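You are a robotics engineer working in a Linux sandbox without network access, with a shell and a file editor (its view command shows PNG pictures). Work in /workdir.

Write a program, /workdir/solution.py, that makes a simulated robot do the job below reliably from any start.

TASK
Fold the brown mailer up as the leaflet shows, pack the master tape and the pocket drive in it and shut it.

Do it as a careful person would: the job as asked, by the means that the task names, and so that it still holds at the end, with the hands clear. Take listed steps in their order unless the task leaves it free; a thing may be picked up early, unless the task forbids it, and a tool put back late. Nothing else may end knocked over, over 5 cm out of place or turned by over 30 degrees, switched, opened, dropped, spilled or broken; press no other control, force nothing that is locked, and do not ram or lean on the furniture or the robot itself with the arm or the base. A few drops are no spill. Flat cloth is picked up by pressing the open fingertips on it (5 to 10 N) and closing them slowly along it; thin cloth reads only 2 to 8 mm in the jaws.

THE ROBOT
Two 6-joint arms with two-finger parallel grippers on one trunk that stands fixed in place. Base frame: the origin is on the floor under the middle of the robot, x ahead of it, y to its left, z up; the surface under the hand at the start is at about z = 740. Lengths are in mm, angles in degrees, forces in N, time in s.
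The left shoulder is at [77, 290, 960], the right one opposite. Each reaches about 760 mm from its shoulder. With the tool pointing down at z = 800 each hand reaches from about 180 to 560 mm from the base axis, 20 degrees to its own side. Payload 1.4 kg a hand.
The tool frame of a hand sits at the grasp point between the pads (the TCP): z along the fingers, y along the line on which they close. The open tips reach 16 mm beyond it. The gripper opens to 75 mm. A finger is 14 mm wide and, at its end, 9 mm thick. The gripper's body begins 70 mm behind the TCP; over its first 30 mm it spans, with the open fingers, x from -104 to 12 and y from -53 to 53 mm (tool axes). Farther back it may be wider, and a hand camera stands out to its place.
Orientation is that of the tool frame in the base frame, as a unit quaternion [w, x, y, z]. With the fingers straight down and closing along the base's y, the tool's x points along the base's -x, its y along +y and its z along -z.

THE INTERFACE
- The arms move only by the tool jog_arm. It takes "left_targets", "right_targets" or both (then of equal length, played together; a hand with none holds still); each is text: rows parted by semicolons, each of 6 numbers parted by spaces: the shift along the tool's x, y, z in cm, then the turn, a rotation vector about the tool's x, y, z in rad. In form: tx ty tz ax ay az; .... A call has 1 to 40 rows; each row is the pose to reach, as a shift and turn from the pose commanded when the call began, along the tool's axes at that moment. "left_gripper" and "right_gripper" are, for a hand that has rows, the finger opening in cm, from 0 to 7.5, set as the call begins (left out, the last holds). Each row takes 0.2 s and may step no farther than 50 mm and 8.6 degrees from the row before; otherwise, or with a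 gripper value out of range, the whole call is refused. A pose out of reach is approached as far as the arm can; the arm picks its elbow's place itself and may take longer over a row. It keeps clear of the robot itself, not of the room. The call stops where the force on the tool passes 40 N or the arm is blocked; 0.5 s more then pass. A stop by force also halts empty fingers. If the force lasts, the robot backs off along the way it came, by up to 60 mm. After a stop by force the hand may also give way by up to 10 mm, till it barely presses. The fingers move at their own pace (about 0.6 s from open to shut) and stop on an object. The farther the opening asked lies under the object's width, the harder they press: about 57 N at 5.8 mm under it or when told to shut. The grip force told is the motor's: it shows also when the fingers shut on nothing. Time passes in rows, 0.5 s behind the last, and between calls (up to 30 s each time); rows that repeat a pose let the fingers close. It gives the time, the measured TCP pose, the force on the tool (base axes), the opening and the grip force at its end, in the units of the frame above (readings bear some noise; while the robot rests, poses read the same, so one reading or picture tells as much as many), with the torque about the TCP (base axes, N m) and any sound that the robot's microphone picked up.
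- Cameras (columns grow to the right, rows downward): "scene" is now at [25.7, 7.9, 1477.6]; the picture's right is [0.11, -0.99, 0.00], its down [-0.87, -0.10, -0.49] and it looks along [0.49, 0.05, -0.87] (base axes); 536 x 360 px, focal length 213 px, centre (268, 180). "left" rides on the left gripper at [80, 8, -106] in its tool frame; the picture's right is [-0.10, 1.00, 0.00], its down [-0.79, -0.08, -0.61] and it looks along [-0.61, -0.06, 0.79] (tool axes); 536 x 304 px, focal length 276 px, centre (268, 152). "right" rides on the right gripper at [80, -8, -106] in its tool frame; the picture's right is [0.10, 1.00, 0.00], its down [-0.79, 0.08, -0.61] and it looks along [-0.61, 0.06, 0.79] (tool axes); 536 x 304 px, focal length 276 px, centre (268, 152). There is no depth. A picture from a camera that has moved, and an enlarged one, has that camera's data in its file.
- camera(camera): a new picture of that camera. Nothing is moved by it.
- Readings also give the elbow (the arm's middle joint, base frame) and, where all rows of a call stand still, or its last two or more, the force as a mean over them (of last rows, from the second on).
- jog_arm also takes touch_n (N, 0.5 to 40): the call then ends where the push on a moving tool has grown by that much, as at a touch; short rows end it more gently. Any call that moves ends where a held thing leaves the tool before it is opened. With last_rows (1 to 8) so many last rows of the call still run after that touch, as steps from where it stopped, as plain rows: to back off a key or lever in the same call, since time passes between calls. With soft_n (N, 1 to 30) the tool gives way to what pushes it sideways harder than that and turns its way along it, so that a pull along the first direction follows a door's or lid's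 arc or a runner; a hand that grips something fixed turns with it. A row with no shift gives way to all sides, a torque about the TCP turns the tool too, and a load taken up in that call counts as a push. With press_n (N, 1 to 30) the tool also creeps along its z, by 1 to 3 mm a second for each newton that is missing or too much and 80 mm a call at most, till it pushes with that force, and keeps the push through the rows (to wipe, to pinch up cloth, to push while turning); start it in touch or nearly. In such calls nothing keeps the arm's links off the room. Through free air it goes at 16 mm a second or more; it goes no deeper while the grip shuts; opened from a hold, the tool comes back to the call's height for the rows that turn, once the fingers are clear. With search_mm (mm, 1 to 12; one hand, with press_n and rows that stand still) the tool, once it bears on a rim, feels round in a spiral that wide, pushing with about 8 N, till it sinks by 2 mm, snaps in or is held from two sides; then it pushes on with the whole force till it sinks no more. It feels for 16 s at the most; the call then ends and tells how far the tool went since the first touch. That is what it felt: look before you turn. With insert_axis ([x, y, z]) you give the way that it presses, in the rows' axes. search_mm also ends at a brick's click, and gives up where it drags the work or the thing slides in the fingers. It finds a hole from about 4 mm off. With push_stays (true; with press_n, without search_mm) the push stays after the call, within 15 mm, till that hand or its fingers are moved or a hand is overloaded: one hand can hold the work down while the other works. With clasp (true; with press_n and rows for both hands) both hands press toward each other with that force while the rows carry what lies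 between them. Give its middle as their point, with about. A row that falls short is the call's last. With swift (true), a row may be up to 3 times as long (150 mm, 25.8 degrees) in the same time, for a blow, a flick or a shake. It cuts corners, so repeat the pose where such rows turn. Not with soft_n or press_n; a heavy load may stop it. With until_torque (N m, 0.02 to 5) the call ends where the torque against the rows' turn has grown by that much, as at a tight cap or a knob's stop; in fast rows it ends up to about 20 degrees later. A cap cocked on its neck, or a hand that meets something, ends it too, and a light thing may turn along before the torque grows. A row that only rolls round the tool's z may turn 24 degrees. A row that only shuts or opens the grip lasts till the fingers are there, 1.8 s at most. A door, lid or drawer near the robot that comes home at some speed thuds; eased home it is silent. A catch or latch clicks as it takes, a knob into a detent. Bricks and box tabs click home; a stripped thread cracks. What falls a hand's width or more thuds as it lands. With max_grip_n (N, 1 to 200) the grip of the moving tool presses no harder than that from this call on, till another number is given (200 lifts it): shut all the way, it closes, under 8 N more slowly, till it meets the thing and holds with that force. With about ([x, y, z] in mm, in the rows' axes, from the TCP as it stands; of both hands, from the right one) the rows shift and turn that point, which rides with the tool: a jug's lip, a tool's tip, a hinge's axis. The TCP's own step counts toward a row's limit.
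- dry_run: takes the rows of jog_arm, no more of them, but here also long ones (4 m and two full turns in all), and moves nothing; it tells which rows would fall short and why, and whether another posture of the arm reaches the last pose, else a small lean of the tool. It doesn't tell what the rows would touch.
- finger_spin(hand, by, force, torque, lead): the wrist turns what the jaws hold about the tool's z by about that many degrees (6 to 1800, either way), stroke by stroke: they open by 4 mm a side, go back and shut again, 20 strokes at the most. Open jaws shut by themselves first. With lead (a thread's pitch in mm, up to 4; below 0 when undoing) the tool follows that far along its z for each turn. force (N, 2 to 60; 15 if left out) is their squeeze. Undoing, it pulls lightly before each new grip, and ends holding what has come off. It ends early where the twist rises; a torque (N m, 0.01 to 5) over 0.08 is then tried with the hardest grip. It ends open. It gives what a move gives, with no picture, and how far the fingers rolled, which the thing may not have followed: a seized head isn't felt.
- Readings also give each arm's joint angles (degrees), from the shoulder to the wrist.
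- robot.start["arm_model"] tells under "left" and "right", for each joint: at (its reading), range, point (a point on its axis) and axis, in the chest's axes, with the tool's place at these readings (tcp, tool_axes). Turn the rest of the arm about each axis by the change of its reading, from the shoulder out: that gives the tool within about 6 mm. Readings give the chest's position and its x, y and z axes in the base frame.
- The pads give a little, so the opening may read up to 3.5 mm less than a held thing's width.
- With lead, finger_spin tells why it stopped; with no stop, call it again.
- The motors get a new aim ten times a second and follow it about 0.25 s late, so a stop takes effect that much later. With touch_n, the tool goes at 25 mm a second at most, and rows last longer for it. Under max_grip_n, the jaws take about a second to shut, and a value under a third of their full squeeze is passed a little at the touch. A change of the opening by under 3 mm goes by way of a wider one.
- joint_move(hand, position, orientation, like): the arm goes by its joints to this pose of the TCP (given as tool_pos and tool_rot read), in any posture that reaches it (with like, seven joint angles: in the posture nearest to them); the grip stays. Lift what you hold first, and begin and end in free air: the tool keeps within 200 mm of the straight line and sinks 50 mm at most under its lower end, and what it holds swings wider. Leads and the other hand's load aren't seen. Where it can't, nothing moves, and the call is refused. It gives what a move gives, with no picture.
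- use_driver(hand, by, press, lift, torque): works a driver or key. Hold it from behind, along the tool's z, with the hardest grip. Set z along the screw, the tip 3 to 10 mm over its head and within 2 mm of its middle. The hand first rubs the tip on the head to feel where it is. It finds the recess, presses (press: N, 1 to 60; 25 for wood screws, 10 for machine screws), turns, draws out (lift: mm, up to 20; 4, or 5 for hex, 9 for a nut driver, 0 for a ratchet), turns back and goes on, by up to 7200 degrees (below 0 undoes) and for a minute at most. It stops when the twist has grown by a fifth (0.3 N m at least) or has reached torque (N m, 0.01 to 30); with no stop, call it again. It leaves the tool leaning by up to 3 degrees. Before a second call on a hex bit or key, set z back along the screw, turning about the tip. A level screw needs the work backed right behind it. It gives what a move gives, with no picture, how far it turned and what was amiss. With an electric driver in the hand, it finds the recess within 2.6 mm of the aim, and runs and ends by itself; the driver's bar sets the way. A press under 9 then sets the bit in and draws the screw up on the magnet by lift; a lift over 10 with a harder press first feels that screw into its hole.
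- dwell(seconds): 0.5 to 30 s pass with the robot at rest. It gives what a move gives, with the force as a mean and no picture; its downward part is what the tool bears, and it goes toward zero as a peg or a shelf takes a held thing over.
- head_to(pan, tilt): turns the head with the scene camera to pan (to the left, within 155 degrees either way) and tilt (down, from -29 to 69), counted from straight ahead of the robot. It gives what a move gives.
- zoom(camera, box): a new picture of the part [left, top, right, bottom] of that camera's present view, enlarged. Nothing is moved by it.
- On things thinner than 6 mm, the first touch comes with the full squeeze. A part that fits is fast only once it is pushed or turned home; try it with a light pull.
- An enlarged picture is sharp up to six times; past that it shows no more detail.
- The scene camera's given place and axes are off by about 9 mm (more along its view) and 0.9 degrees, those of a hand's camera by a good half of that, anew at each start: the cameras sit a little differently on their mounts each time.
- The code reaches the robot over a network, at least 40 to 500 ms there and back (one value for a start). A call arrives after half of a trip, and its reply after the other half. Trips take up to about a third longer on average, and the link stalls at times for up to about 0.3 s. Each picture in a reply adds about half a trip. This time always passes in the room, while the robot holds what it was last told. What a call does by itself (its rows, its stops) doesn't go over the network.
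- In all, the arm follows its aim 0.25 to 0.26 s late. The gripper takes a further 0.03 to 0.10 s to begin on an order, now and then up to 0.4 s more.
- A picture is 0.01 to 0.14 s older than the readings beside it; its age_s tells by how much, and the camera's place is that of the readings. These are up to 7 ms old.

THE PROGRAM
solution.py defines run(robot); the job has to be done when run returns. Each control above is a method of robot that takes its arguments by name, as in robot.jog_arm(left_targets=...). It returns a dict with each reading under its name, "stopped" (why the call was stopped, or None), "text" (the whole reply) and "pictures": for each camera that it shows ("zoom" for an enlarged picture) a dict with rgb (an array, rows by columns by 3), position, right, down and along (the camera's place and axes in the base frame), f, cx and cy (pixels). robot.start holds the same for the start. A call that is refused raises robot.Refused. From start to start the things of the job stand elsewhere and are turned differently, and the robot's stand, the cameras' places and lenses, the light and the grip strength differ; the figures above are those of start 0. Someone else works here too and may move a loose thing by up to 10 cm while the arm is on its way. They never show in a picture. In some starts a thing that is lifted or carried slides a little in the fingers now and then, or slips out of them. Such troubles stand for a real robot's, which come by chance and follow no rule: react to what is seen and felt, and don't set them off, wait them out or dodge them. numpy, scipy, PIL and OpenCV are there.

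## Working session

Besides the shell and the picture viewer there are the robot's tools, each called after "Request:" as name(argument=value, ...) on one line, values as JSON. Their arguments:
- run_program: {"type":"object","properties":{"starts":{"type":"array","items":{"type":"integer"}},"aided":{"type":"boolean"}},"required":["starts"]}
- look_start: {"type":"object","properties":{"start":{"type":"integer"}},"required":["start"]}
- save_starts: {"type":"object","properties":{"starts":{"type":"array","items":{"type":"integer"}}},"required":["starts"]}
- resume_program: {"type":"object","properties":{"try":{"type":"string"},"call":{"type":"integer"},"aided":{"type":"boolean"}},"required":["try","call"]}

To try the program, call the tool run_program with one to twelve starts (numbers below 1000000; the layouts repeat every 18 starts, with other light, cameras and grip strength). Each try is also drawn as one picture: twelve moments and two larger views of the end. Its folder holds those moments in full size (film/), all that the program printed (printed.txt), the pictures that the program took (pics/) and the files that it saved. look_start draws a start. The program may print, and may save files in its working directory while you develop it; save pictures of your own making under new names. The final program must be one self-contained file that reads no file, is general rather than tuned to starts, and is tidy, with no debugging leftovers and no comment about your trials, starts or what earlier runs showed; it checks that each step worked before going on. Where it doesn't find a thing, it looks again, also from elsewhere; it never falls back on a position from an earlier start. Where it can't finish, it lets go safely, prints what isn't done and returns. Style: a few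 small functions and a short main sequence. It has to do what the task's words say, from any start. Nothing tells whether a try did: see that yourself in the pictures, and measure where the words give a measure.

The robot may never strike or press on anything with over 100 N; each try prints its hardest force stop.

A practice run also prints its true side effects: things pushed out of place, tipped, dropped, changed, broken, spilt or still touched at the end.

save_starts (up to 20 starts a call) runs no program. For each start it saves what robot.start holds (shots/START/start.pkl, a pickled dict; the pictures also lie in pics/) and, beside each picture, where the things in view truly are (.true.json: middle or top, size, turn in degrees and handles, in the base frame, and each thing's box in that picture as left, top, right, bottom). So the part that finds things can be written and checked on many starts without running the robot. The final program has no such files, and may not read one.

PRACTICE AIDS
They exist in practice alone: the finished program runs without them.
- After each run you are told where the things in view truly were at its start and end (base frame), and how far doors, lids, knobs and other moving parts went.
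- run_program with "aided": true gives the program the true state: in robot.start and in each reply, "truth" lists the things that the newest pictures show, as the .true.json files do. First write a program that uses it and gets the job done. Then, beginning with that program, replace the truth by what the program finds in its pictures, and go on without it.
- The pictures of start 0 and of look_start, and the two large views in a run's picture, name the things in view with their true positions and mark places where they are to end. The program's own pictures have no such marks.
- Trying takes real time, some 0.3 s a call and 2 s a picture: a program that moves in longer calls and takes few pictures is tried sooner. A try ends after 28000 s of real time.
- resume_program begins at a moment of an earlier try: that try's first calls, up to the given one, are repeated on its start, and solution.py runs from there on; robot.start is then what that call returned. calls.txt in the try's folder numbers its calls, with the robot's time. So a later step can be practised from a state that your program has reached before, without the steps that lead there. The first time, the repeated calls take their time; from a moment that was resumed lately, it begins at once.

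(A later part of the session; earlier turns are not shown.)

```bash
cd /workdir; cat src/o_place.py src/o_things.py src/x_dev.py dev/m17.py dev/mk.sh
```

```text
MIDDLE = vec(0, 45, 0)  # the flat blank lies within 230 mm of this point
SLIDING = .42  # friction of card on the table
WORKING_ROOM = {1: (355, 205, 0), 0: (0, 0, 0), -1: (-295, 125, 0)}  # how far a hand that works from the side stands out


def placed(job, point, where, yaw):
    """The mailer's frame with this point of it at this place."""
    R = turn(Z, yaw)
    return Frame(vec(*where, job.box.p[2]) - R @ (point * vec(1, 1, 0)), R)


def best_place(job, point, where, yaws, landings, outline=corners({}), ahead=slice(-90, 91, 5)):
    """The mailer's frame with a point of it near a place: its outline clear of other things at each yaw,
    and at the last with room on the table to land a finger at some spots."""
    places = np.insert(np.mgrid[ahead, -90:91:5].reshape(2, -1).T + where, 2, 0, axis=1)[:, None]
    clear = job.table.clear(places + np.concatenate([(outline - point) @ turn(Z, yaw).T for yaw in yaws]))
    inside = job.table.inside(places + (np.array(landings) - point) @ turn(Z, yaws[-1]).T)
    lack = np.maximum(15 - clear.min(axis=1), 0) + np.maximum(22 - inside.min(axis=1), 0)
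    return placed(job, point, places[np.argmin(np.linalg.norm(places[:, 0, :2] - where, axis=1) + 5 * lack), 0, :2], yaws[-1])


def blank_place(job):
    """Where the front wall's edge is handy for the right hand and the lid's wing for the left, and neither is too near the trunk."""
    places = [best_place(job, MIDDLE, (400, 40), [yaw], [(26, -124, 0), (-92, 211, 0)]) for yaw in (-47, -41, -35)]
    return next((place for place in places if place.p[0] > 340), places[-1])


def tray_place(job, side=0, flap=0, spot=(0, 0, 0)):
    """Where the mailer stands once its walls are up: with room for a hand on one side and, if need be, table beyond a side flap's end or at a spot."""
    outline = np.vstack([corners({'front wall': 90, 'back wall': 66}), np.linspace(0, WORKING_ROOM[side], 16)])
    places = [best_place(job, np.zeros(3), (386, 25), [yaw], [(flap * 224, -27, 0), spot], outline, slice(-5, 31, 5)) for yaw in (-90, 14 * flap - 90)]
    return places[int(places[0].p[0] > 405)]


def lies_at(job, goal, point=(0, 0, 0), turned=4):
    return np.linalg.norm(job.box(point) - goal(point)) < 11.5 and abs(wrap(job.box.yaw - goal.yaw)) < turned


def slide(job, sides, goal, force, extra=1.):
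    """Takes the mailer to the goal with hands that press on it or grip it."""
    grasps, start, twist = {side: job.now(side) for side in sides}, job.box, wrap(goal.yaw - job.box.yaw)
    pivot = np.mean([grasp.p for grasp in grasps.values()], axis=0)
    poses = [placed(job, pivot, (start(pivot) + share * (goal(pivot) - start(pivot)))[:2], start.yaw + share * twist)
             for share in np.linspace(0, extra, 9)]
    ways = {}
    for side, grasp in grasps.items():
        path = [pose @ grasp for pose in poses]
        heading = np.gradient([step.p for step in path], axis=0)
        heading /= np.linalg.norm(heading, axis=1)[:, None] + .3
        ways[side] = [(path[0], -force * Z)] + [(step, force * (SLIDING * h - Z)) for step, h in zip(path, heading)]
    job.hands.move(ways, speed=90)
    job.box = goal


def press_spots(start, goal):
    """For each hand, a spot well inside the blank, far out on its own side and clear of the trunk, and how the hand stands there."""
    inside = cv2.erode(np.uint8(LABELS >= 0), np.ones((57, 57)))[::20, ::20]
    spots, pose = np.insert(np.argwhere(inside)[:, ::-1] * 10. - GRID, 2, 0, axis=1), start.toward(goal, .5)
    ahead, left, _ = (pose(spots) - (370, pose(MIDDLE)[1], 0)).T
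    cost = .8 * np.maximum(np.abs(ahead) - 15, 0) + 3 * np.maximum(305 - np.minimum(start(spots), goal(spots))[:, 0], 0)
    return {side: (spots[np.argmin(np.abs(left + side * 125) + cost)], turn(Z, -90 - pose.yaw) @ hand(side, out=28, roll=72)) for side in NAME}


def drag(job):
    """Presses the fingertips of both hands on the flat blank, and slides and turns it toward its place."""
    goal = blank_place(job)
    twist = wrap(goal.yaw - job.box.yaw)
    if abs(twist) > 48:
        goal = best_place(job, MIDDLE, (400, 40), job.box.yaw + np.sign(twist) * np.arange(0, 45, 11), [MIDDLE])
    spots = press_spots(job.box, goal).items()
    job.both({side: [at(spot + 80 * Z, R), at(spot + 35 * Z, R)] for side, (spot, R) in spots}, speed=220, grip=0)
    job.both({side: [at(spot + 2 * Z, R)] for side, (spot, R) in spots}, speed=50)
    slide(job, NAME, goal, 6, 1.1)
    report(job, 'dragged', '', 1, -1)


def place_blank(job):
    attempt(job, 'turn the flat mailer', drag, lambda: lies_at(job, blank_place(job), MIDDLE, 6), tries=9)


def place_tray(job, side=0, flap=0, spot=(0, 0, 0)):
    """Moves the mailer by its front wall."""
    def carry(job):
        grip_front(job, -1, 28, 9, 0)
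        slide(job, [-1], goal, 0)
        report(job, 'carried', '', -1)
    goal = tray_place(job, side, flap, spot)
    attempt(job, 'set the mailer straight', carry, lambda: lies_at(job, goal), {'back wall': (56, 100)})


HAND_VIEWS = [at((260, -90, 190), hand(1, 0, -25)), at((315, 10, 190), hand(1, 0, 0, 90)), at((240, 30, 190), hand(1, 0, 0, 90))]


def item_views(job):
    """Pictures of the table: first the scene camera's, then the right hand's from several places."""
    make_way(job, 1, high=True)
    yield job.scene_picture(vec(450, -130, job.box.p[2]) + CUBE * (260, 380, 0))
    for view in HAND_VIEWS:
        job.hands.move({1: [view]}, Frame((380, 0, job.box.p[2]), turn(Z, -90)), speed=220, grip=0)
        yield job.hand_picture(1)


def see_items(job, names):
    """Finds items anywhere on the table."""
    best = dict.fromkeys(names, (0, None))
    for picture in item_views(job):
        job.table.crop(picture)
        for name in names:
            if best[name][0] < .55:
                best[name] = max(best[name], find_item(picture, name, vec(450, -130, job.box.p[2]), 380), key=lambda found: found[0])
                saw(job, picture, name, *best[name])
        if min(score for score, _ in best.values()) >= .55:
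            break
    make_way(job, 1)
    for name, (score, item) in best.items():
        if score < .3:
            raise Failed('the %s is not to be seen' % name)
        job.items[name] = item
        job.table.forget(item.p, 85)


def from_shoulder(job, points):
    return np.asarray(points)[..., :2] - job.hands.arm[1].points[0, :2]


def from_walls(job, points):
    """How far points of the table lie from all card that stands up."""
    card = corners(job.angle)
    return np.linalg.norm((job.box(card[card[:, 2] > 30]) - points[..., None, :])[..., :2], axis=-1).min(axis=-1, initial=1000)


def reaching(job, point):
    """How the right hand stands to press on a point: it leans toward its shoulder when far, away from it when near, and away from upright card."""
    x, y = from_shoulder(job, point)
    near = np.interp(np.hypot(x, y), [150, 290, 400, 650], [-25, 0, 0, 48])
    out = np.interp(from_walls(job, point), [110, 190], [28, -15])
    return turn(vec(y, -x, 0) / np.hypot(x, y), near) @ turn(Z, -90) @ hand(1, out, 0, 90)


def slide_item(job, name, goal):
    """Presses shut fingers on an item and slides it over the table."""
    start = job.items[name](ITEMS[name] * Z)
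    path = np.linspace(start, (*goal[:2], start[2]), 12)
    R, heading = reaching(job, start), (path[-1] - start) / (np.linalg.norm(path[-1] - start) + 1)
    job.hands.move({1: [at(start + 70 * Z - 30 * R[:, 2], R), at(start + 30 * Z, R)]}, speed=220, grip=0)
    job.hands.move({1: [at(start - 2 * Z, R, -force * Z) for force in (0, 1, 2, 4, 7, 7)]}, speed=50)
    if job.hands.arm[1].true_pose().p[2] < start[2] - 11:
        raise Failed('the fingers missed the ' + name)
    job.hands.move({1: [at(point, reaching(job, point), 7 * (SLIDING * heading - Z)) for point in path]}, speed=110)
    report(job, 'slid ' + name, '', 1)


def from_card(job, points):
    card = job.box(EDGE_POINT[CUT])[:, :2]
    return np.where(panel_at(job.box.inverse()(points)) < 0, np.linalg.norm(points[:, None, :2] - card, axis=2).min(axis=1), 0)


def room(job, points):
    """How far an item at these points would lie outside the space in which the blank is turned and folded."""
    across, along, _ = tray_place(job, 1, 1).inverse()(points).T
    turning = np.linalg.norm((points - blank_place(job)(MIDDLE))[:, :2], axis=1) - 275
    return np.min([turning, np.maximum(np.abs(along + 20) - 95, across - 365), from_card(job, points) - 65], axis=0)


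def free_spots(job, name, lack):
    """Spots to slide an item to, the best first: where nothing is lacking, well on the table, in easy reach and clear of the other item."""
    points, start = job.table.points[::2, ::2].reshape(-1, 3), job.items[name].p
    points = points[job.table.inside(points) > 40]
    reach = np.linalg.norm(from_shoulder(job, points), axis=1)
    cost = 20 * (np.maximum(lack(points), 0) + np.maximum(65 - job.table.inside(points), 0) + np.maximum(65 - job.table.clear(points), 0))
    cost += 2 * np.maximum(np.abs(reach - 335) - 90, 0) + .3 * np.linalg.norm(points - start, axis=1)
    for other in job.items.keys() - {name}:
        gaps = np.linalg.norm(np.linspace(start, points, 12) - job.items[other].p, axis=2)
        cost += 20 * np.maximum(125 - gaps[-1], 0) + 4 * np.maximum(95 - gaps.min(axis=0), 0)
    return points[cost.argsort()]


def park(job, name):
    """Slides an item out of the way of the folding. The left hand holds the blank down if it lies on it."""
    if from_card(job, job.items[name].p[None])[0] < 50:
        spot, R = press_spots(job.box, job.box)[-1]
        hold(job, -1, spot[:2], R, -12 * Z)
    slide_item(job, name, free_spots(job, name, lambda points: 10 - room(job, points))[0])


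def clear_space(job):
    """Parks the items that lie in the way, the outer one first."""
    for _ in range(8):
        see_items(job, ITEMS)
        spare = {name: room(job, item.p[None])[0] for name, item in job.items.items()}
        names = [name for name in ITEMS if spare[name] < -12]
        if not names:
            return
        try_once(job, lambda job: park(job, max(names, key=spare.get)))
    raise Failed('could not slide the %s out of the way' % ' and the '.join(names))


def grasp_stance(job, item, margin=0):
    """How the right hand can stand to grip an item across its width, clear of the mailer and the room's walls, or None."""
    arm = job.hands.arm[1]
    if item.p[0] > 280 + margin and from_walls(job, item.p) > 135 + margin:
        for out in 0, -12, 12:
            for grasp in sorted((item, item @ Frame(R=turn(Z, 180))), key=lambda grasp: grasp.gap(job.box)[1]):
                q, miss = arm.solve(grasp @ Frame((15, 0, 60), hand(1, out, 0, 90)), arm.q)
                pose, joints, axes = arm.links(q)
                outermost = np.r_[pose([(-110, 55, -90), (-110, -55, -90), (100, 0, -128)]), joints[3] + np.outer((70, -70), axes[3])]
                spare = np.degrees(np.minimum(q - arm.limits[0], arm.limits[1] - q)).min()
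                if miss < 1 and spare > 6 + margin / 3 and job.table.clear(outermost, aloft=True).min() > 10 + margin:
                    return grasp, hand(1, out, 0, 90)
    return None


def handy_spot(job, name):
    """The spot to slide an item to so that the hand can grip it."""
    spots = free_spots(job, name, lambda points: np.maximum(155 - from_walls(job, points), np.linalg.norm(points - job.box((300, 0, 0)), axis=1) / 10))
    return next((spot for margin in (18, 6) for spot in spots[:240:3] if grasp_stance(job, Frame(spot, job.items[name].R), margin)), spots[0])


def holds(job, name):
    if abs(job.hands.arm[1].opening - ITEMS[name][1]) > 6:
        raise Failed('the %s is not in the fingers' % name)


def pick_up(job, name, grasp, R):
    """Checks an item's place with the hand's camera, and grips it. Gives the pose of the grip."""
    job.hands.move({1: [at((15, 0, 110), R), at((15, 0, 60), R)]}, grasp, speed=220, grip=75)
    picture = job.hand_picture(1)
    score, item = find_item(picture, name, grasp.p, 40)
    saw(job, picture, name, score, item)
    twist = wrap(2 * (item.yaw - grasp.yaw)) / 2
    if score < .5 or abs(twist) > 15:
        raise Failed('the %s has been moved' % name)
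    grasp = Frame(item.p, turn(Z, twist) @ grasp.R)
    job.hands.move({1: [at(32 * Z, R), at(-3 * Z, R), at(-3 * Z, R, -4 * Z)]}, grasp, speed=60)
    report(job, 'table', '', 1)
    height = job.now(1).p[2] + 7  # the fingertips have felt where the table is
    job.hands.move({1: [at(height * Z, R)]}, grasp)
    job.hands.grip(1, 0)
    report(job, 'gripped', '', 1)
    return grasp @ Frame(height * Z, R)


def lay_in(job, name, level):
    """Carries an item, as low as the wall allows, to the middle of the mailer and lays it down at this height."""
    R, pose = turn(X, 7) @ hand(1, 5, 0, 90), job.now(1)
    holds(job, name)
    way = [at((x, pose.p[1], 40), pose.R) for x in (pose.p[0], max(pose.p[0], 270))] + [at((270, -25, 42), R), at((175, -25, 45), R)]
    job.go(1, *way, at((165, -28, 92), R), at((0, -20, 90), R), at((0, -4, 75), R), speed=130)
    holds(job, name)
    job.go(1, at((0, 4, level + 11), R), speed=60)
    report(job, 'lowered', 'l fw', 1)
    job.hands.grip(1, ITEMS[name][1] + 6)
    job.go(1, at((0, -4, level + 70), R), at((0, -25, 120), R), speed=100)


def fetch(job, name, level):
    """Packs an item, or first slides it to where the hand can grip it."""
    see_items(job, [name])
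    stance = grasp_stance(job, job.items[name])
    if stance is None:
        return slide_item(job, name, handy_spot(job, name))
    picked = pick_up(job, name, *stance)
    try:
        lay_in(job, name, level)
    except Failed:
        job.hands.move({1: [at(100 * Z, picked.R), at(2 * Z, picked.R)]}, Frame(picked.p), speed=130)
        job.hands.grip(1, 75)
        raise


def is_packed(job, name, level):
    picture = job.close_up()
    score, item = find_item(picture, name, job.box(level * Z), 40)
    saw(job, picture, name, score, item)
    return score > .35 and (np.abs(job.box.inverse()(item.p)[:2]) < (40, 28)).all()


def pack(job):
    """Packs first the item that is the handier, and the other on top of it."""
    place_tray(job, 1, spot=(270, 40, 0))
    see_items(job, ITEMS)
    level = 3
    for name in sorted(ITEMS, key=lambda name: grasp_stance(job, job.items[name]) is None):
        attempt(job, 'pack the ' + name, lambda job: fetch(job, name, level), lambda: is_packed(job, name, level), tries=8)
        del job.items[name]
        level += ITEMS[name][2]


# ---- development helpers (truth based)
import pickle
np.set_printoptions(precision=1, suppress=True, linewidth=200)
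TRUTH, MARGIN, MARKS, CALLS = {}, {}, {}, [0]
def SIM(r): return type(r).__name__ == 'Sim'
import builtins
def print(*a): builtins.print(*a, file=LOG or None, flush=True)
LOG = None
VAR = 0
def say(*a): print(*a)
def ini(n): return ''.join(w[0] for w in n.split())
_note = Hands.note
def _dev_note(self, reply):
    CALLS[0] += 1
    for t in TRUTH.values(): t['old'] = 1
    for t in reply.get('truth') or []:
        TRUTH[t['name'].replace('brown mailer ', '')] = dict(t)
    self.last = reply if 'time_s' in reply else getattr(self, 'last', {})
    if reply.get('stopped'): print('STOPPED', reply['stopped'])
    if LOG and not reply.get('pictures'): open('replies.txt', 'a').write('#%d sent %s\n%s\n' % (CALLS[0], [a.sent(-TIP * Z).round() for a in self.arm.values()], reply['text']))
    for line in reply['text'].split('\n'):
        if not line.startswith(('time_s', 'left_', 'right_', 'chest', 'head pan', 'stops so', 'stopped', 'picture', 'left joints allow', 'right joints allow')) and line.strip() and not reply.get('pictures'): print('  TEXT#%d' % CALLS[0], line[:330])
    return _note(self, reply)
Hands.note = _dev_note
def _dev_check(self, arm, q, miss):
    m = np.degrees(np.minimum(q - arm.limits[0], arm.limits[1] - q))
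    if miss > 1 and miss >= MARGIN.get(arm.name, (0,))[0]: MARGIN[arm.name] = (round(miss), np.degrees(q).round().astype(int).tolist())
    if miss > 25: raise Failed('a pose is out of reach of the %s hand' % arm.name)
Hands.check = _dev_check
_loaded = Arm.loaded
def _dev_loaded(self, pose, push, q):
    out = _loaded(self, pose, push, q); t = np.degrees(self.forward(out[1])[1][:3].T @ push / 1000 / STIFFNESS)
    if np.abs(t).max() > 13.5: MARGIN['trail ' + self.name] = max(MARGIN.get('trail ' + self.name, 0), round(float(np.abs(t).max()), 1))
    return out
Arm.loaded = _dev_loaded
def tru(k):
    for n, t in TRUTH.items():
        if ini(n) == k and 'now' in t: return ('%.1f%s' if k.endswith('wt') else '%.0f%s') % (t['now'], '?' if 'old' in t else '')
    return '-'
def report(job, tag, names='', *sides):
    m = TRUTH.get('brown mailer'); r = job.robot
    s = '%-9s #%d t=%.0f ' % (tag, CALLS[0], job.hands.last.get('time_s', 0))
    if m: s += 'box %s %.0f/%s%s ' % (np.round(m['centre']).astype(int), m['yaw'], m['tilt'], '?' if 'old' in m else '')
    s += ' '.join('%s=%s' % (k, tru(k)) for k in names.split())
    for side in sides:
        a = job.hands.arm[side]; s += ' %s %s F %s op %.1f' % (a.name[0].upper(), job.now(side).p, job.box.R.T @ a.force(), a.opening)
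        if tag.startswith(('rock', 'stroke')): s += ' g %s lean %.1f' % (job.hands.last.get(a.name + '_grasp_force'), np.degrees(np.arcsin(job.now(side).R[2, 1])))
    if MARGIN: s += ' LIMIT %s' % MARGIN; MARGIN.clear()
    if SIM(r):
        if getattr(r, 'guard', (99,))[0] < 25: s += ' GUARD %.0f %s' % r.guard
        r.guard = (99, '')
        if r.hits: s += ' HITS ' + ', '.join('%s|%s %.0f' % (*k, v) for k, v in r.hits.items()); r.hits = {}
        if getattr(r, 'near', 0): s += ' NEAR ' + ' '.join('%s|%s' % k + ('' if k[0][2:] == 'f' else ':%.0f' % v) for k, v in sorted(r.near.items())); r.near = {}
        if getattr(r, 'showc', 0): s += ' C ' + ', '.join('%s|%s %.1f' % (*k, v) for k, v in r.contacts().items())
        if getattr(r, 'auto', 0): r.snap(tag)
    if not (SIM(r) and getattr(r, 'quiet', 0)): print(s)
def looked(job, picture=None):
    m = TRUTH.get('brown mailer')
    s = 'look      #%d fit %.2f box %s %.1f' % (CALLS[0], job.fit, job.box.p, job.box.yaw)
    if m and 'old' not in m: job.off = vec(*(job.box.p[:2] - m['centre'][:2]), job.box.p[2] - 740)
    if m: s += ' err %s %.1f tilt %s' % (job.box.p[:2] - m['centre'][:2], wrap(job.box.yaw - m['yaw']), m['tilt'])
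    if not (SIM(job.robot) and getattr(job.robot, 'quiet', 0)): print(s, ' '.join('%s=%.0f(%s)' % (ini(n), a, tru(ini(n))) for n, a in job.angle.items() if abs(a) > 4))
    if picture is not None:
        frames = picture.seen(job.panels()); im = np.uint8(picture.rgb[..., ::-1] * (.8 + .2 * picture.free[..., None]))
        for u, v in Edges(picture, frames).pixels(frames): im[int(round(v)) % 360, int(round(u)) % 536] = (0, 255, 0)
        cv2.imwrite('look%03d.png' % CALLS[0], im)
        pickle.dump((picture.rgb.astype(np.uint8), picture.free.astype(np.uint8), picture.camera.p, picture.camera.R, picture.f, picture.centre, job.box.p, job.box.R, job.angle, {k: dict(v) for k, v in TRUTH.items()}), open('look%03d.pkl' % CALLS[0], 'wb'))
_hinit = Hands.__init__
def _dev_init(self, robot):
    robot.start.setdefault('arm_model', MODEL)
    robot.start.setdefault('chest position', [0, 0, 960]); robot.start.setdefault('chest axes', np.eye(3))
    global LOG
    if not SIM(robot): LOG = open('log.txt', 'w')
    _hinit(self, robot); self.last = robot.start
Hands.__init__ = _dev_init
def shot(job, point=(0, 0, 30), rad=150):
    if not SIM(job.robot): job.scene_picture(job.box(vec(*point) + CUBE * (rad, rad, 0)))
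def hshot(job, side):
    if not SIM(job.robot): keep(job, job.hand_picture(side), 'hand')
def _pack(v): return ('F', v.p.tolist(), v.R.tolist()) if isinstance(v, Frame) else ('A', v.tolist()) if isinstance(v, np.ndarray) else ('D', {k: _pack(x) for k, x in v.items()}) if isinstance(v, dict) else ('V', float(v) if isinstance(v, np.floating) else v)
def _unpack(v): return Frame(*v[1:]) if v[0] == 'F' else np.array(v[1]) if v[0] == 'A' else {k: _unpack(x) for k, x in v[1].items()} if v[0] == 'D' else v[1]
def state(job):
    return _pack(dict(calls=CALLS[0], job={k: v for k, v in vars(job).items() if k not in ('robot', 'hands', 'scene', 'views', 'gripping', 'table')},
                      scene=job.scene and dict(camera=job.scene.camera, f=job.scene.f, centre=job.scene.centre),
                      arms={s: {k: getattr(a, k) for k in ('sent', 'aim', 'push', 'offset', 'shift', 'mount')} for s, a in job.hands.arm.items()}))
def mark(job, name):
    if SIM(job.robot): pickle.dump((job.robot.save(), state(job)), open(f'/workdir/loc/{name}.pkl', 'wb')); return
    MARKS[name] = state(job); pickle.dump(MARKS, open('marks.pkl', 'wb')); print('MARK', name, CALLS[0])
def resumed(robot, st):
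    job = Job(robot); st = _unpack(st); vars(job).update(st['job']); CALLS[0] = st['calls']
    for s, d in st['arms'].items(): vars(job.hands.arm[s]).update(d)
    if st['scene']: job.scene = Picture.__new__(Picture); vars(job.scene).update(st['scene'])
    return job
def saw(job, picture, name, score, item):
    t = TRUTH.get(name); s = 'saw       #%d %s %.2f %s %.0f' % (CALLS[0], name, score, item.p, item.yaw)
    if t: s += ' err %s %.0f tilt %s%s' % (item.p[:2] - t['centre'][:2], wrap(2 * (item.yaw - t['yaw'])) / 2, t['tilt'], '?' if 'old' in t else '')
    print(s); keep(job, picture, 'item')
def keep(job, picture, tag):
    if not SIM(job.robot): pickle.dump((picture.rgb.astype(np.uint8), picture.free.astype(np.uint8), picture.camera.p, picture.camera.R, picture.f, picture.centre, job.box.p, job.box.R, job.angle, {k: dict(v) for k, v in TRUTH.items()}), open('%s%03d.pkl' % (tag, CALLS[0]), 'wb'))
def start_up(robot):
    if STATE: return resumed(robot, STATE)
    if SIM(robot): return resume(robot, os.environ['M']) if 'M' in os.environ else fresh(robot)
    job = Job(robot)
    survey(job)
    look(job); keep(job, job.scene, 'scene')
    pickle.dump(vars(job.table), open('table.pkl', 'wb'))
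    return job
def run(robot):
    job = None
    try: job = start_up(robot); main(job); print('DONE')
    except (Failed, robot.Refused) as e:
        print('GAVE UP', type(e).__name__, e)
        if job: withdraw(job)
def main(job):
    clear_space(job)
    place_blank(job)
    mark(job, 'placed')
    fold_walls(job)
    pack(job)
    mark(job, 'packed')
    close_up_lid(job)
    job.hands.dwell(10); look(job); report(job, 'end', 'fw bw l tf llw rlw'); shot(job, rad=110)
#!/bin/bash
# usage: dev/mk.sh main.py [RUN MARK]  (development build with truth helpers; STATE = the mark of that run)
cd /workdir; (cat src/a_core.py src/b_model.py src/c_see.py src/d_table.py dev/model.py src/m_job.py src/x_dev.py src/n_step.py src/o_*.py src/p_*.py
if [ -n "$2" ]; then python3 -c "
import pickle,glob,sys
f=sorted(glob.glob('runs/$2*/marks.pkl'))[-1]; s=pickle.load(open(f,'rb'))['$3']; print('STATE =',repr(s)); print('resume',f,s[1]['calls'][1],file=sys.stderr)"; else echo "STATE = None"; fi
cat "$1") > solution.py
python3 dev/names.py
```

```bash
cd /workdir; cat src/b_model.py src/c_see.py src/d_table.py
```

```text
def flip(points, sx=1, sy=1):
    return [(x * sx, y * sy) for x, y in points]


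def whole(half):
    return half + flip(half, -1)[::-1]


def blank():
    """Each panel of the mailer: its parent, a point of its crease, the crease's axis and its flat outline."""
    ear = [(80, 55), (123, 55), (127, 59), (127, 94), (102, 109), (80, 110.4)]
    wing = [(72, 115), (79, 116), (90, 120.5), (99, 126.5), (107, 134), (116, 145), (124, 157), (124, 187.5), (72, 205.5)]
    notch = [(11 * cos(a), 11 * sin(a) - 112.3) for a in (0, 30, 60, 90)]
    panels = {'floor': (None, (0, 0), X, whole([(80, -51.5), (83.3, -51.5), (83.3, 51.5), (80, 51.5)])),
              'front wall': ('floor', (0, -51.5), -X, whole([(80, -51.5), (80, -112.3)] + notch)),
              'back wall': ('floor', (0, 51.5), X, whole([(80, 51.5), (80, 112.3)])),
              'lid': ('back wall', (0, 112.3), X, whole([(72, 112.3), (72, 212.3)])),
              'tuck flap': ('lid', (0, 212.3), X, whole([(67.5, 212.3), (67.5, 251), (65.5, 259), (60, 265), (52, 267)]))}
    for side, name in NAME.items():
        for part, parent, outline in (
                ('front ear', 'front wall', flip(ear, 1, -1)), ('back ear', 'back wall', ear), ('lid wing', 'lid', wing),
                ('outer wall', 'floor', [(83.3, -51.5), (89, -53), (144.3, -53), (144.3, 53), (89, 53), (83.3, 51.5)]),
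                ('wall top', name + ' outer wall', [(144.3, -49), (151.1, -49), (151.1, 49), (144.3, 49)]),
                ('inner wall', name + ' wall top', [(151.1, -49), (209.5, -45.5), (209.5, 45.5), (151.1, 49)])):
            panels[name + ' ' + part] = (parent, (side * outline[0][0], 0), -side * Y, flip(outline, side))
    return panels


PANELS = blank()
SLOTS = [flip([(74, -11), (78.5, -11), (78.5, 11), (74, 11)], side) for side in NAME]
GRID = vec(220, 120)  # the flat blank is drawn in half millimetres from this far left and in front of the origin


def draw_blank():
    labels = np.full((800, 880), -1, np.int16)
    for label, outline in [*enumerate(p[3] for p in PANELS.values()), *((-1, slot) for slot in SLOTS)]:
        cv2.fillPoly(labels, [np.int32((outline + GRID) * 32)], label, shift=4)
    return labels


LABELS = draw_blank()


def panel_at(flat):
    """The number of the panel at each point of the flat blank, or -1."""
    u, v = np.clip(np.nan_to_num((flat[..., :2] + GRID) * 2 + .5), 0, (879, 799)).astype(int).T
    return LABELS[v, u].T


def along_outline(outline, step):
    """Points along an outline, with their outward normals."""
    outline = np.array(outline, float)
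    outline = outline if cv2.contourArea(np.float32(outline), True) > 0 else outline[::-1]
    for a, b in zip(outline, np.roll(outline, -1, axis=0)):
        length = np.linalg.norm(b - a)
        count = round(length / step)
        for i in range(count):
            yield vec(*(a + (b - a) * (i + .5) / count), 0), vec(b[1] - a[1], a[0] - b[0], 0) / length


def panel_edges():
    """Points round the panels: their panels, places, outward normals and the panels beyond them (-1 at a cut edge)."""
    edges = [(i, p, n, panel_at(p + 1.2 * n)) for i, panel in enumerate(PANELS.values()) for p, n in along_outline(panel[3], 4)]
    edges += [(0, p, -n, -1) for slot in SLOTS for p, n in along_outline(slot, 2.2)]
    return [np.array(column) for column in zip(*edges)]


EDGE_PANEL, EDGE_POINT, EDGE_NORMAL, EDGE_BEYOND = panel_edges()
CUT = EDGE_BEYOND < 0


def panel_frames(angle):
    """For each panel, the frame that takes its flat middle plane to its place in the folded mailer."""
    frames = {None: Frame(1.5 * Z)}
    for name, (parent, point, axis, _) in PANELS.items():
        R, point = turn(axis, angle.get(name, 0)), vec(*point, 0)
        frames[name] = frames[parent] @ Frame(point - R @ point, R)
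    return {name: frames[name] for name in PANELS}


def corners(angle):
    return np.concatenate([frame(np.insert(PANELS[name][3], 2, 0, axis=1)) for name, frame in panel_frames(angle).items()])


def hidden(points, eye, frames):
    """Which of the points a panel hides from the eye."""
    behind = np.zeros(len(points), bool)
    for label, frame in enumerate(frames):
        start, end = frame.inverse()(eye), frame.inverse()(points)
        for height in (-1.2, 1.2):
            share = (start[2] - height) / (start[2] - end[:, 2] + 1e-9)
            behind |= (share > 0) & (share < 1) & (panel_at(start + share[:, None] * (end - start)) == label) \
                & ((1 - share) * np.linalg.norm(end - start, axis=1) > 1.5)
    return behind


class Picture:
    """A camera's picture and the camera's place as it is told."""

    def __init__(self, data):
        self.rgb = np.float32(data['rgb'])
        axes = np.array([data['right'], data['down'], data['along']], float).T
        self.camera = Frame(data['position'], Rotation.from_matrix(axes).as_matrix())
        self.f, self.centre = data['f'], vec(data['cx'], data['cy']) - .5
        self.free = np.ones(self.rgb.shape[:2], np.float32)  # 0 where the robot is in the way
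        self.slopes = {}
        self.brown = np.log((self.rgb[..., 0] + 10) / (self.rgb[..., 2] + 10))  # low on the table, highest on upright card
        self.light = np.log(self.rgb.mean(axis=2) + 10)

    def project(self, points):
        """The pixels of points that are given in the camera's frame."""
        return self.centre + self.f * points[..., :2] / np.maximum(points[..., 2:], 10)

    def seen(self, frames):
        return [self.camera.inverse() @ frame for frame in frames]

    def block(self, hulls):
        """Marks what lies behind these parts of the robot as hidden."""
        for points in map(self.camera.inverse(), hulls):
            if points[:, 2].min() > 15:
                cv2.fillConvexPoly(self.free, cv2.convexHull(np.int32(self.project(points))), 0)

    def on_plane(self, pixels, height):
        """Where the rays through these pixels meet a level plane."""
        rays = np.insert((pixels - self.centre) / self.f, 2, 1, axis=-1) @ self.camera.R.T
        return self.camera.p + rays * (height - self.camera.p[2]) / rays[..., 2:]

    def contrast(self, pixels, normals, blur):
        """How strongly the card's brown, or else its brightness, falls off at the pixels, along the normals."""
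        if blur not in self.slopes:
            smooth = cv2.GaussianBlur(np.dstack([self.brown, .3 * self.light]), (0, 0), blur)
            self.slopes[blur] = [cv2.Sobel(smooth, -1, *order) * self.free[..., None] * blur / 3.2 for order in ((1, 0), (0, 1))]
        dx, dy = (sample(slope, pixels) for slope in self.slopes[blur])
        across, along = -dx * normals[..., :1] - dy * normals[..., 1:], dx * normals[..., 1:] - dy * normals[..., :1]
        return np.tanh(np.maximum(across - .7 * np.abs(along), 0).max(axis=-1) / .25)


def sample(image, pixels):
    flat = np.float32(pixels).reshape(len(pixels), -1, 2)
    return cv2.remap(image, flat, None, cv2.INTER_LINEAR).reshape(pixels.shape[:-1] + image.shape[2:])


def nudge(values):
    """The frame for a shift in mm and a turn in degrees."""
    return Frame(values[:3], turn(np.radians(values[3:6])))


class Edges:
    """The points on the mailer's edges that a camera should see. The frames take the panels into the camera's frame."""

    def __init__(self, picture, frames):
        self.picture = picture
        eyes = np.array([frame.inverse().p for frame in frames])[EDGE_PANEL] - EDGE_POINT
        face, rim = 1.5 * np.sign(eyes[:, 2:]) * Z, CUT & ((eyes * EDGE_NORMAL).sum(axis=1) > 0)
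        self.panel, self.point = EDGE_PANEL, EDGE_POINT + np.where(rim[:, None], -face, face)
        points = self.place(frames)
        pixels = picture.project(points)
        along, out = (picture.project(self.place(frames, step)) - pixels for step in (np.cross(EDGE_NORMAL, Z), EDGE_NORMAL))
        self.normal = along[:, ::-1] * (1, -1) / (np.linalg.norm(along, axis=1)[:, None] + 1e-9)
        self.normal *= np.sign((self.normal * out).sum(axis=1))[:, None]
        axes = np.array([picture.camera.R @ frame.R[:, 2] for frame in frames])
        own, other = axes[EDGE_PANEL], axes[EDGE_BEYOND]
        outline = (other * (points @ picture.camera.R.T)).sum(axis=1) * face[:, 2] > 0
        crease = ((own * other).sum(axis=1) < .8) & (outline | (np.abs(own[:, 2]) < np.abs(other[:, 2]) - .3))
        self.keep((CUT | crease) & (points[:, 2] > 40) & (sample(picture.free, pixels) > .5) & ~hidden(points, np.zeros(3), frames)
                  & (np.linalg.norm(along, axis=1) * points[:, 2] > .35 * picture.f))

    def keep(self, chosen):
        self.panel, self.point, self.normal = self.panel[chosen], self.point[chosen], self.normal[chosen]

    def place(self, frames, step=0):
        R, p = np.array([f.R for f in frames]), np.array([f.p for f in frames])
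        return np.einsum('nij,nj->ni', R[self.panel], self.point + step) + p[self.panel]

    def pixels(self, frames):
        return self.picture.project(self.place(frames))

    def score(self, frames, shifts, blur):
        """For each point and each shift of it in the picture, how well it lies on an edge."""
        return self.picture.contrast(self.pixels(frames)[:, None] + shifts, self.normal[:, None], blur)

    def match(self, frames, reach):
        """Looks for the edges in the picture, across their run."""
        steps = np.linspace(-reach, reach, 49)
        score = self.score(frames, steps[:, None] * self.normal[:, None], max(.8, reach / 8))
        best = (score * (1 - .4 * (steps / reach) ** 2)).argmax(axis=1)
        self.found = self.pixels(frames) + steps[best, None] * self.normal
        self.weight = score[np.arange(len(best)), best] * (np.abs(steps[best]) < reach)

    def misses(self, frames):
        return ((self.pixels(frames) - self.found) * self.normal).sum(axis=1) * self.weight


def adjust(misses, values, spread, tolerance, trust=None):
    """Robust least squares, where each value is thought to lie within its spread of zero."""
    for _ in range(5):
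        miss = misses(values)
        J = np.array([(misses(values + step) - miss) / .01 for step in np.eye(len(values)) * .01]).T
        weight = .3 / (1 + (miss / tolerance) ** 2) ** 2 / (trust or tolerance) ** 2
        values = values - np.linalg.solve(J.T * weight @ J + np.diag(spread ** -2.), J.T * weight @ miss + values / spread ** 2)
    return values


def fit(picture, frames_for, values, spread, reaches):
    """Changes the values till the model lies on the picture's edges. Gives them, and the edges."""
    for reach in reaches:
        edges = Edges(picture, frames_for(values))
        if len(edges.panel) < 20:
            raise Failed('the mailer is out of sight')
        edges.match(frames_for(values), reach)
        values = adjust(lambda v: edges.misses(frames_for(v)), values, spread, reach / 3)
    return values, edges


def aim_camera(picture, frames, reach=44):
    """The turn of the camera, in degrees, that roughly lays the model on the picture."""
    shifts = np.mgrid[-reach:reach + 1:2, -reach:reach + 1:2].reshape(2, -1).T
    best = (-1, None)
    for roll in range(-6, 7, 2):
        rolled = [Frame(R=turn(Z, roll)) @ frame for frame in frames]
        score = Edges(picture, rolled).score(rolled, shifts, 3).sum(axis=0)
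        u, v = np.degrees(shifts[score.argmax()] / picture.f) * .85
        best = max(best, (score.max(), (-v, u, roll)))
    return best[1]


def find_blank(picture, table):
    """The frame of the flat blank, from a search of the whole table."""
    grid = np.mgrid[50:800:4, -450:550:4].transpose(1, 2, 0)
    pixels = picture.project(picture.camera.inverse()(np.insert(grid, 2, table + 3, axis=2)))
    smooth = cv2.GaussianBlur(sample(picture.brown, pixels), (0, 0), 1.2)
    free = cv2.erode(sample(picture.free, pixels), np.ones((5, 5)))
    slope = np.array([cv2.Sobel(smooth, -1, *order) * free for order in ((0, 1), (1, 0))])
    slope /= np.linalg.norm(slope, axis=0) + .2
    best = (-np.inf,)
    for yaw in range(0, 360, 3):
        kernel = np.zeros((2, 141, 141), np.float32)
        rows, columns, _ = np.int32(EDGE_POINT[CUT] @ turn(Z, yaw).T / 4 + 70.5).T
        for axis in (0, 1):
            np.add.at(kernel[axis], (rows, columns), -EDGE_NORMAL[CUT] @ turn(Z, yaw)[axis])
        score = sum(cv2.filter2D(slope[axis], -1, kernel[axis], borderType=cv2.BORDER_CONSTANT) for axis in (0, 1))
        best = max(best, (score.max(), *grid.reshape(-1, 2)[score.argmax()], yaw))
    return Frame((*best[1:3], table), turn(Z, best[3]))


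def find_fingertips(pictures, guesses):
    """The pixels of the fingertips: the top of what is dark in all the pictures, near each guess."""
    bright = np.max([p.rgb.sum(axis=2) / np.median(p.rgb.sum(axis=2)) for p in pictures], axis=0)
    tips = []
    for u, v in np.int32(guesses) - 28:
        window = cv2.resize(bright[v:v + 56, u:u + 56], None, fx=4, fy=4)
        rows, columns = np.nonzero(window < np.percentile(window, (3, 70)).mean())
        tips.append((u + (columns[rows <= rows.min() + 6].mean() + .5) / 4 - .5, v + rows.min() / 4 - .5))
    return np.array(tips)


ITEMS = {'master tape': vec(80, 58, 17), 'pocket drive': vec(88, 46, 16)}
LOOKS = {'master tape': ((165, 45, 35), (0, -8), (39, 20)), 'pocket drive': ((52, 80, 130), (10, 0), (26, 12))}
GREY, CREAM = (100, 93, 82), (195, 168, 140)  # the table and the labels; LOOKS gives each body's colour and its label's middle and half size
CELL = 5  # of the table's map
SQUARE = vec(1, 1, 1, -1, -1, -1, -1, 1).reshape(4, 2)


def shades(rgb):
    """How far colours are redder than any brown, like the tape, and bluer than grey, like the drive, and how bright they are."""
    red, green, blue = np.log(np.float32(rgb) + 10).transpose(2, 0, 1)
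    return np.dstack([np.maximum(red - 2 * green + blue - .05, 0), np.maximum(blue - red, 0), green * .7])


def from_above(picture, image, middle, reach, step):
    """A view of a level square from above: its points, and the image at them."""
    points = middle + np.insert(np.mgrid[-reach:reach + 1:step, -reach:reach + 1:step], 2, 0, axis=0).T
    return points, sample(image, picture.project(picture.camera.inverse()(points)))


def item_pattern(name, yaw, foot, labelled):
    """An item as it looks from above, a pixel to the mm. Its lower face shows beside its top, shifted by foot."""
    colour, middle, half = LOOKS[name]
    image, R = np.full((116, 116, 3), GREY, np.uint8), turn(Z, yaw)[:2, :2].T
    top = SQUARE * (ITEMS[name][:2] / 2 - 1) @ R + 57.5
    cv2.fillConvexPoly(image, cv2.convexHull(np.int32(np.r_[top, top + foot] * 16)), colour, shift=4)
    if labelled:
        cv2.fillConvexPoly(image, np.int32(((SQUARE * half + middle) @ R + 57.5) * 16), CREAM, shift=4)
    return image


def match_item(picture, name, middle, reach, step, yaws, labelled):
    """How well an item's top fits at the best place within reach of a point, that place and its yaw."""
    size, eye = 116 // step, picture.camera.p - middle
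    image = np.dstack([cv2.GaussianBlur(picture.rgb, (0, 0), .4 * step * picture.f / np.linalg.norm(eye)), picture.free])
    points, view = from_above(picture, image, middle, reach + 58, step)
    view, seen = shades(view[..., :3]), view[..., 3] > .5
    view[~seen] = np.median(view[seen], axis=0) if seen.any() else 0
    disc = np.float32(np.hypot(*np.mgrid[:size, :size] - (size - 1) / 2) < size / 2)[..., None]

    def total(image, kernel):
        return cv2.matchTemplate(image, kernel, cv2.TM_CCORR)
    variance = total((view ** 2).sum(axis=2), disc) - sum(total(view[..., i], disc) ** 2 for i in range(3)) / disc.sum()
    coloured = np.clip(total(np.float32(view[..., list(ITEMS).index(name)] > .1), disc) * step ** 2 / 400, .2, 1)
    best = (-1,)
    for yaw in yaws:
        pattern = shades(cv2.resize(item_pattern(name, yaw, eye[:2] / eye[2] * ITEMS[name][2], labelled), (size, size), interpolation=cv2.INTER_AREA))
        pattern = (pattern - (pattern * disc).sum(axis=(0, 1)) / disc.sum()) * disc
        power = (pattern ** 2).sum()
        score = coloured * total(view, pattern) / np.sqrt(power * np.maximum(variance, power / 4))
        row, column = np.unravel_index(score.argmax(), score.shape)
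        best = max(best, (score.max(), *points[row, column] + vec(1, 1, 0) * (size - 1) * step / 2, yaw))
    return best[0], vec(*best[1:4]), best[4]


def find_item(picture, name, near, reach):
    """How well an item fits within reach of a point under it, whichever face is up, and the frame under its middle."""
    best = (-1, None)
    for labelled, trust in (True, 1), (False, .8):
        if best[0] < .6:
            _, top, yaw = match_item(picture, name, near + ITEMS[name] * Z, reach, 4, range(0, 360, 10), labelled)
            score, top, yaw = match_item(picture, name, top, 6, 1, yaw + np.arange(-12, 13, 1.5), labelled)
            if trust * score > best[0]:
                best = trust * score, Frame(top - ITEMS[name] * Z, turn(Z, yaw))
    return best


def depth(mask):
    """How far each cell of a map lies inside a region; below zero outside it."""
    inside, outside = (cv2.distanceTransform(np.uint8(cells), cv2.DIST_L2, 5) for cells in (mask, ~mask))
    return CELL * (inside - outside)


def hull(mask):
    return cv2.fillConvexPoly(np.zeros(mask.shape, np.uint8), cv2.convexHull(cv2.findNonZero(np.uint8(mask))), 1) > 0


class Table:
    """A map of the table. It is the even grey surface round the flat blank."""

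    def __init__(self, picture, blank):
        layers = np.dstack([picture.brown, picture.light, picture.free])
        self.points, view = from_above(picture, layers, vec(450, 0, blank.p[2]), 700, CELL)
        brown, light = (cv2.GaussianBlur(view[..., i], (0, 0), 1) for i in (0, 1))
        seen, from_card = depth(view[..., 2] > .5) > 15, -depth(panel_at(blank.inverse()(self.points)) >= 0)
        even = seen & (np.hypot(*np.gradient(light)) < .04) & (from_card > 10)
        rim = even & (from_card < 50)
        even &= brown < np.median(brown[rim]) + .2
        patches = cv2.connectedComponents(cv2.morphologyEx(np.uint8(even), cv2.MORPH_OPEN, np.ones((3, 3))))[1]
        bare = np.isin(patches, patches[rim & (patches > 0) & (np.abs(light - np.median(light[rim])) < .3)])
        top = hull(bare | (from_card < 0))
        self.edge = depth(top) + CELL
        self.gap = hull(top | (np.abs(self.points[..., :2]) < SHOULDER_PLATE[-1, :2]).all(axis=2)) & (self.edge < 20)  # between the table and the robot
        self.taken = (depth(~top | seen & ~bare & (from_card > 25)) > CELL) & (np.linalg.norm(self.points[..., :2], axis=2) > 480)

    def forget(self, point, radius):
        self.taken &= np.linalg.norm((self.points - point)[..., :2], axis=2) > radius

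    def read(self, layer, points):
        return sample(layer, (points - self.points[0, 0])[..., :2] / CELL)

    def inside(self, points):
        """How far points lie inside the table's edges."""
        return self.read(self.edge, points)

    def clear(self, points, aloft=False):
        """How far points lie from the walls and from what stands at the back of the table. Points aloft may lie beyond its front edge."""
        return self.read(-depth(self.taken & ~(self.gap & aloft)), points)

    def crop(self, picture):
        """Marks all but the table as hidden in a picture. The table may go on under the robot's shoulders."""
        points = picture.on_plane(np.indices(picture.free.shape[::-1]).T, self.points[0, 0, 2] + 10)
        picture.free *= self.inside(np.maximum(points, (250, -np.inf, 0))) > -12
```

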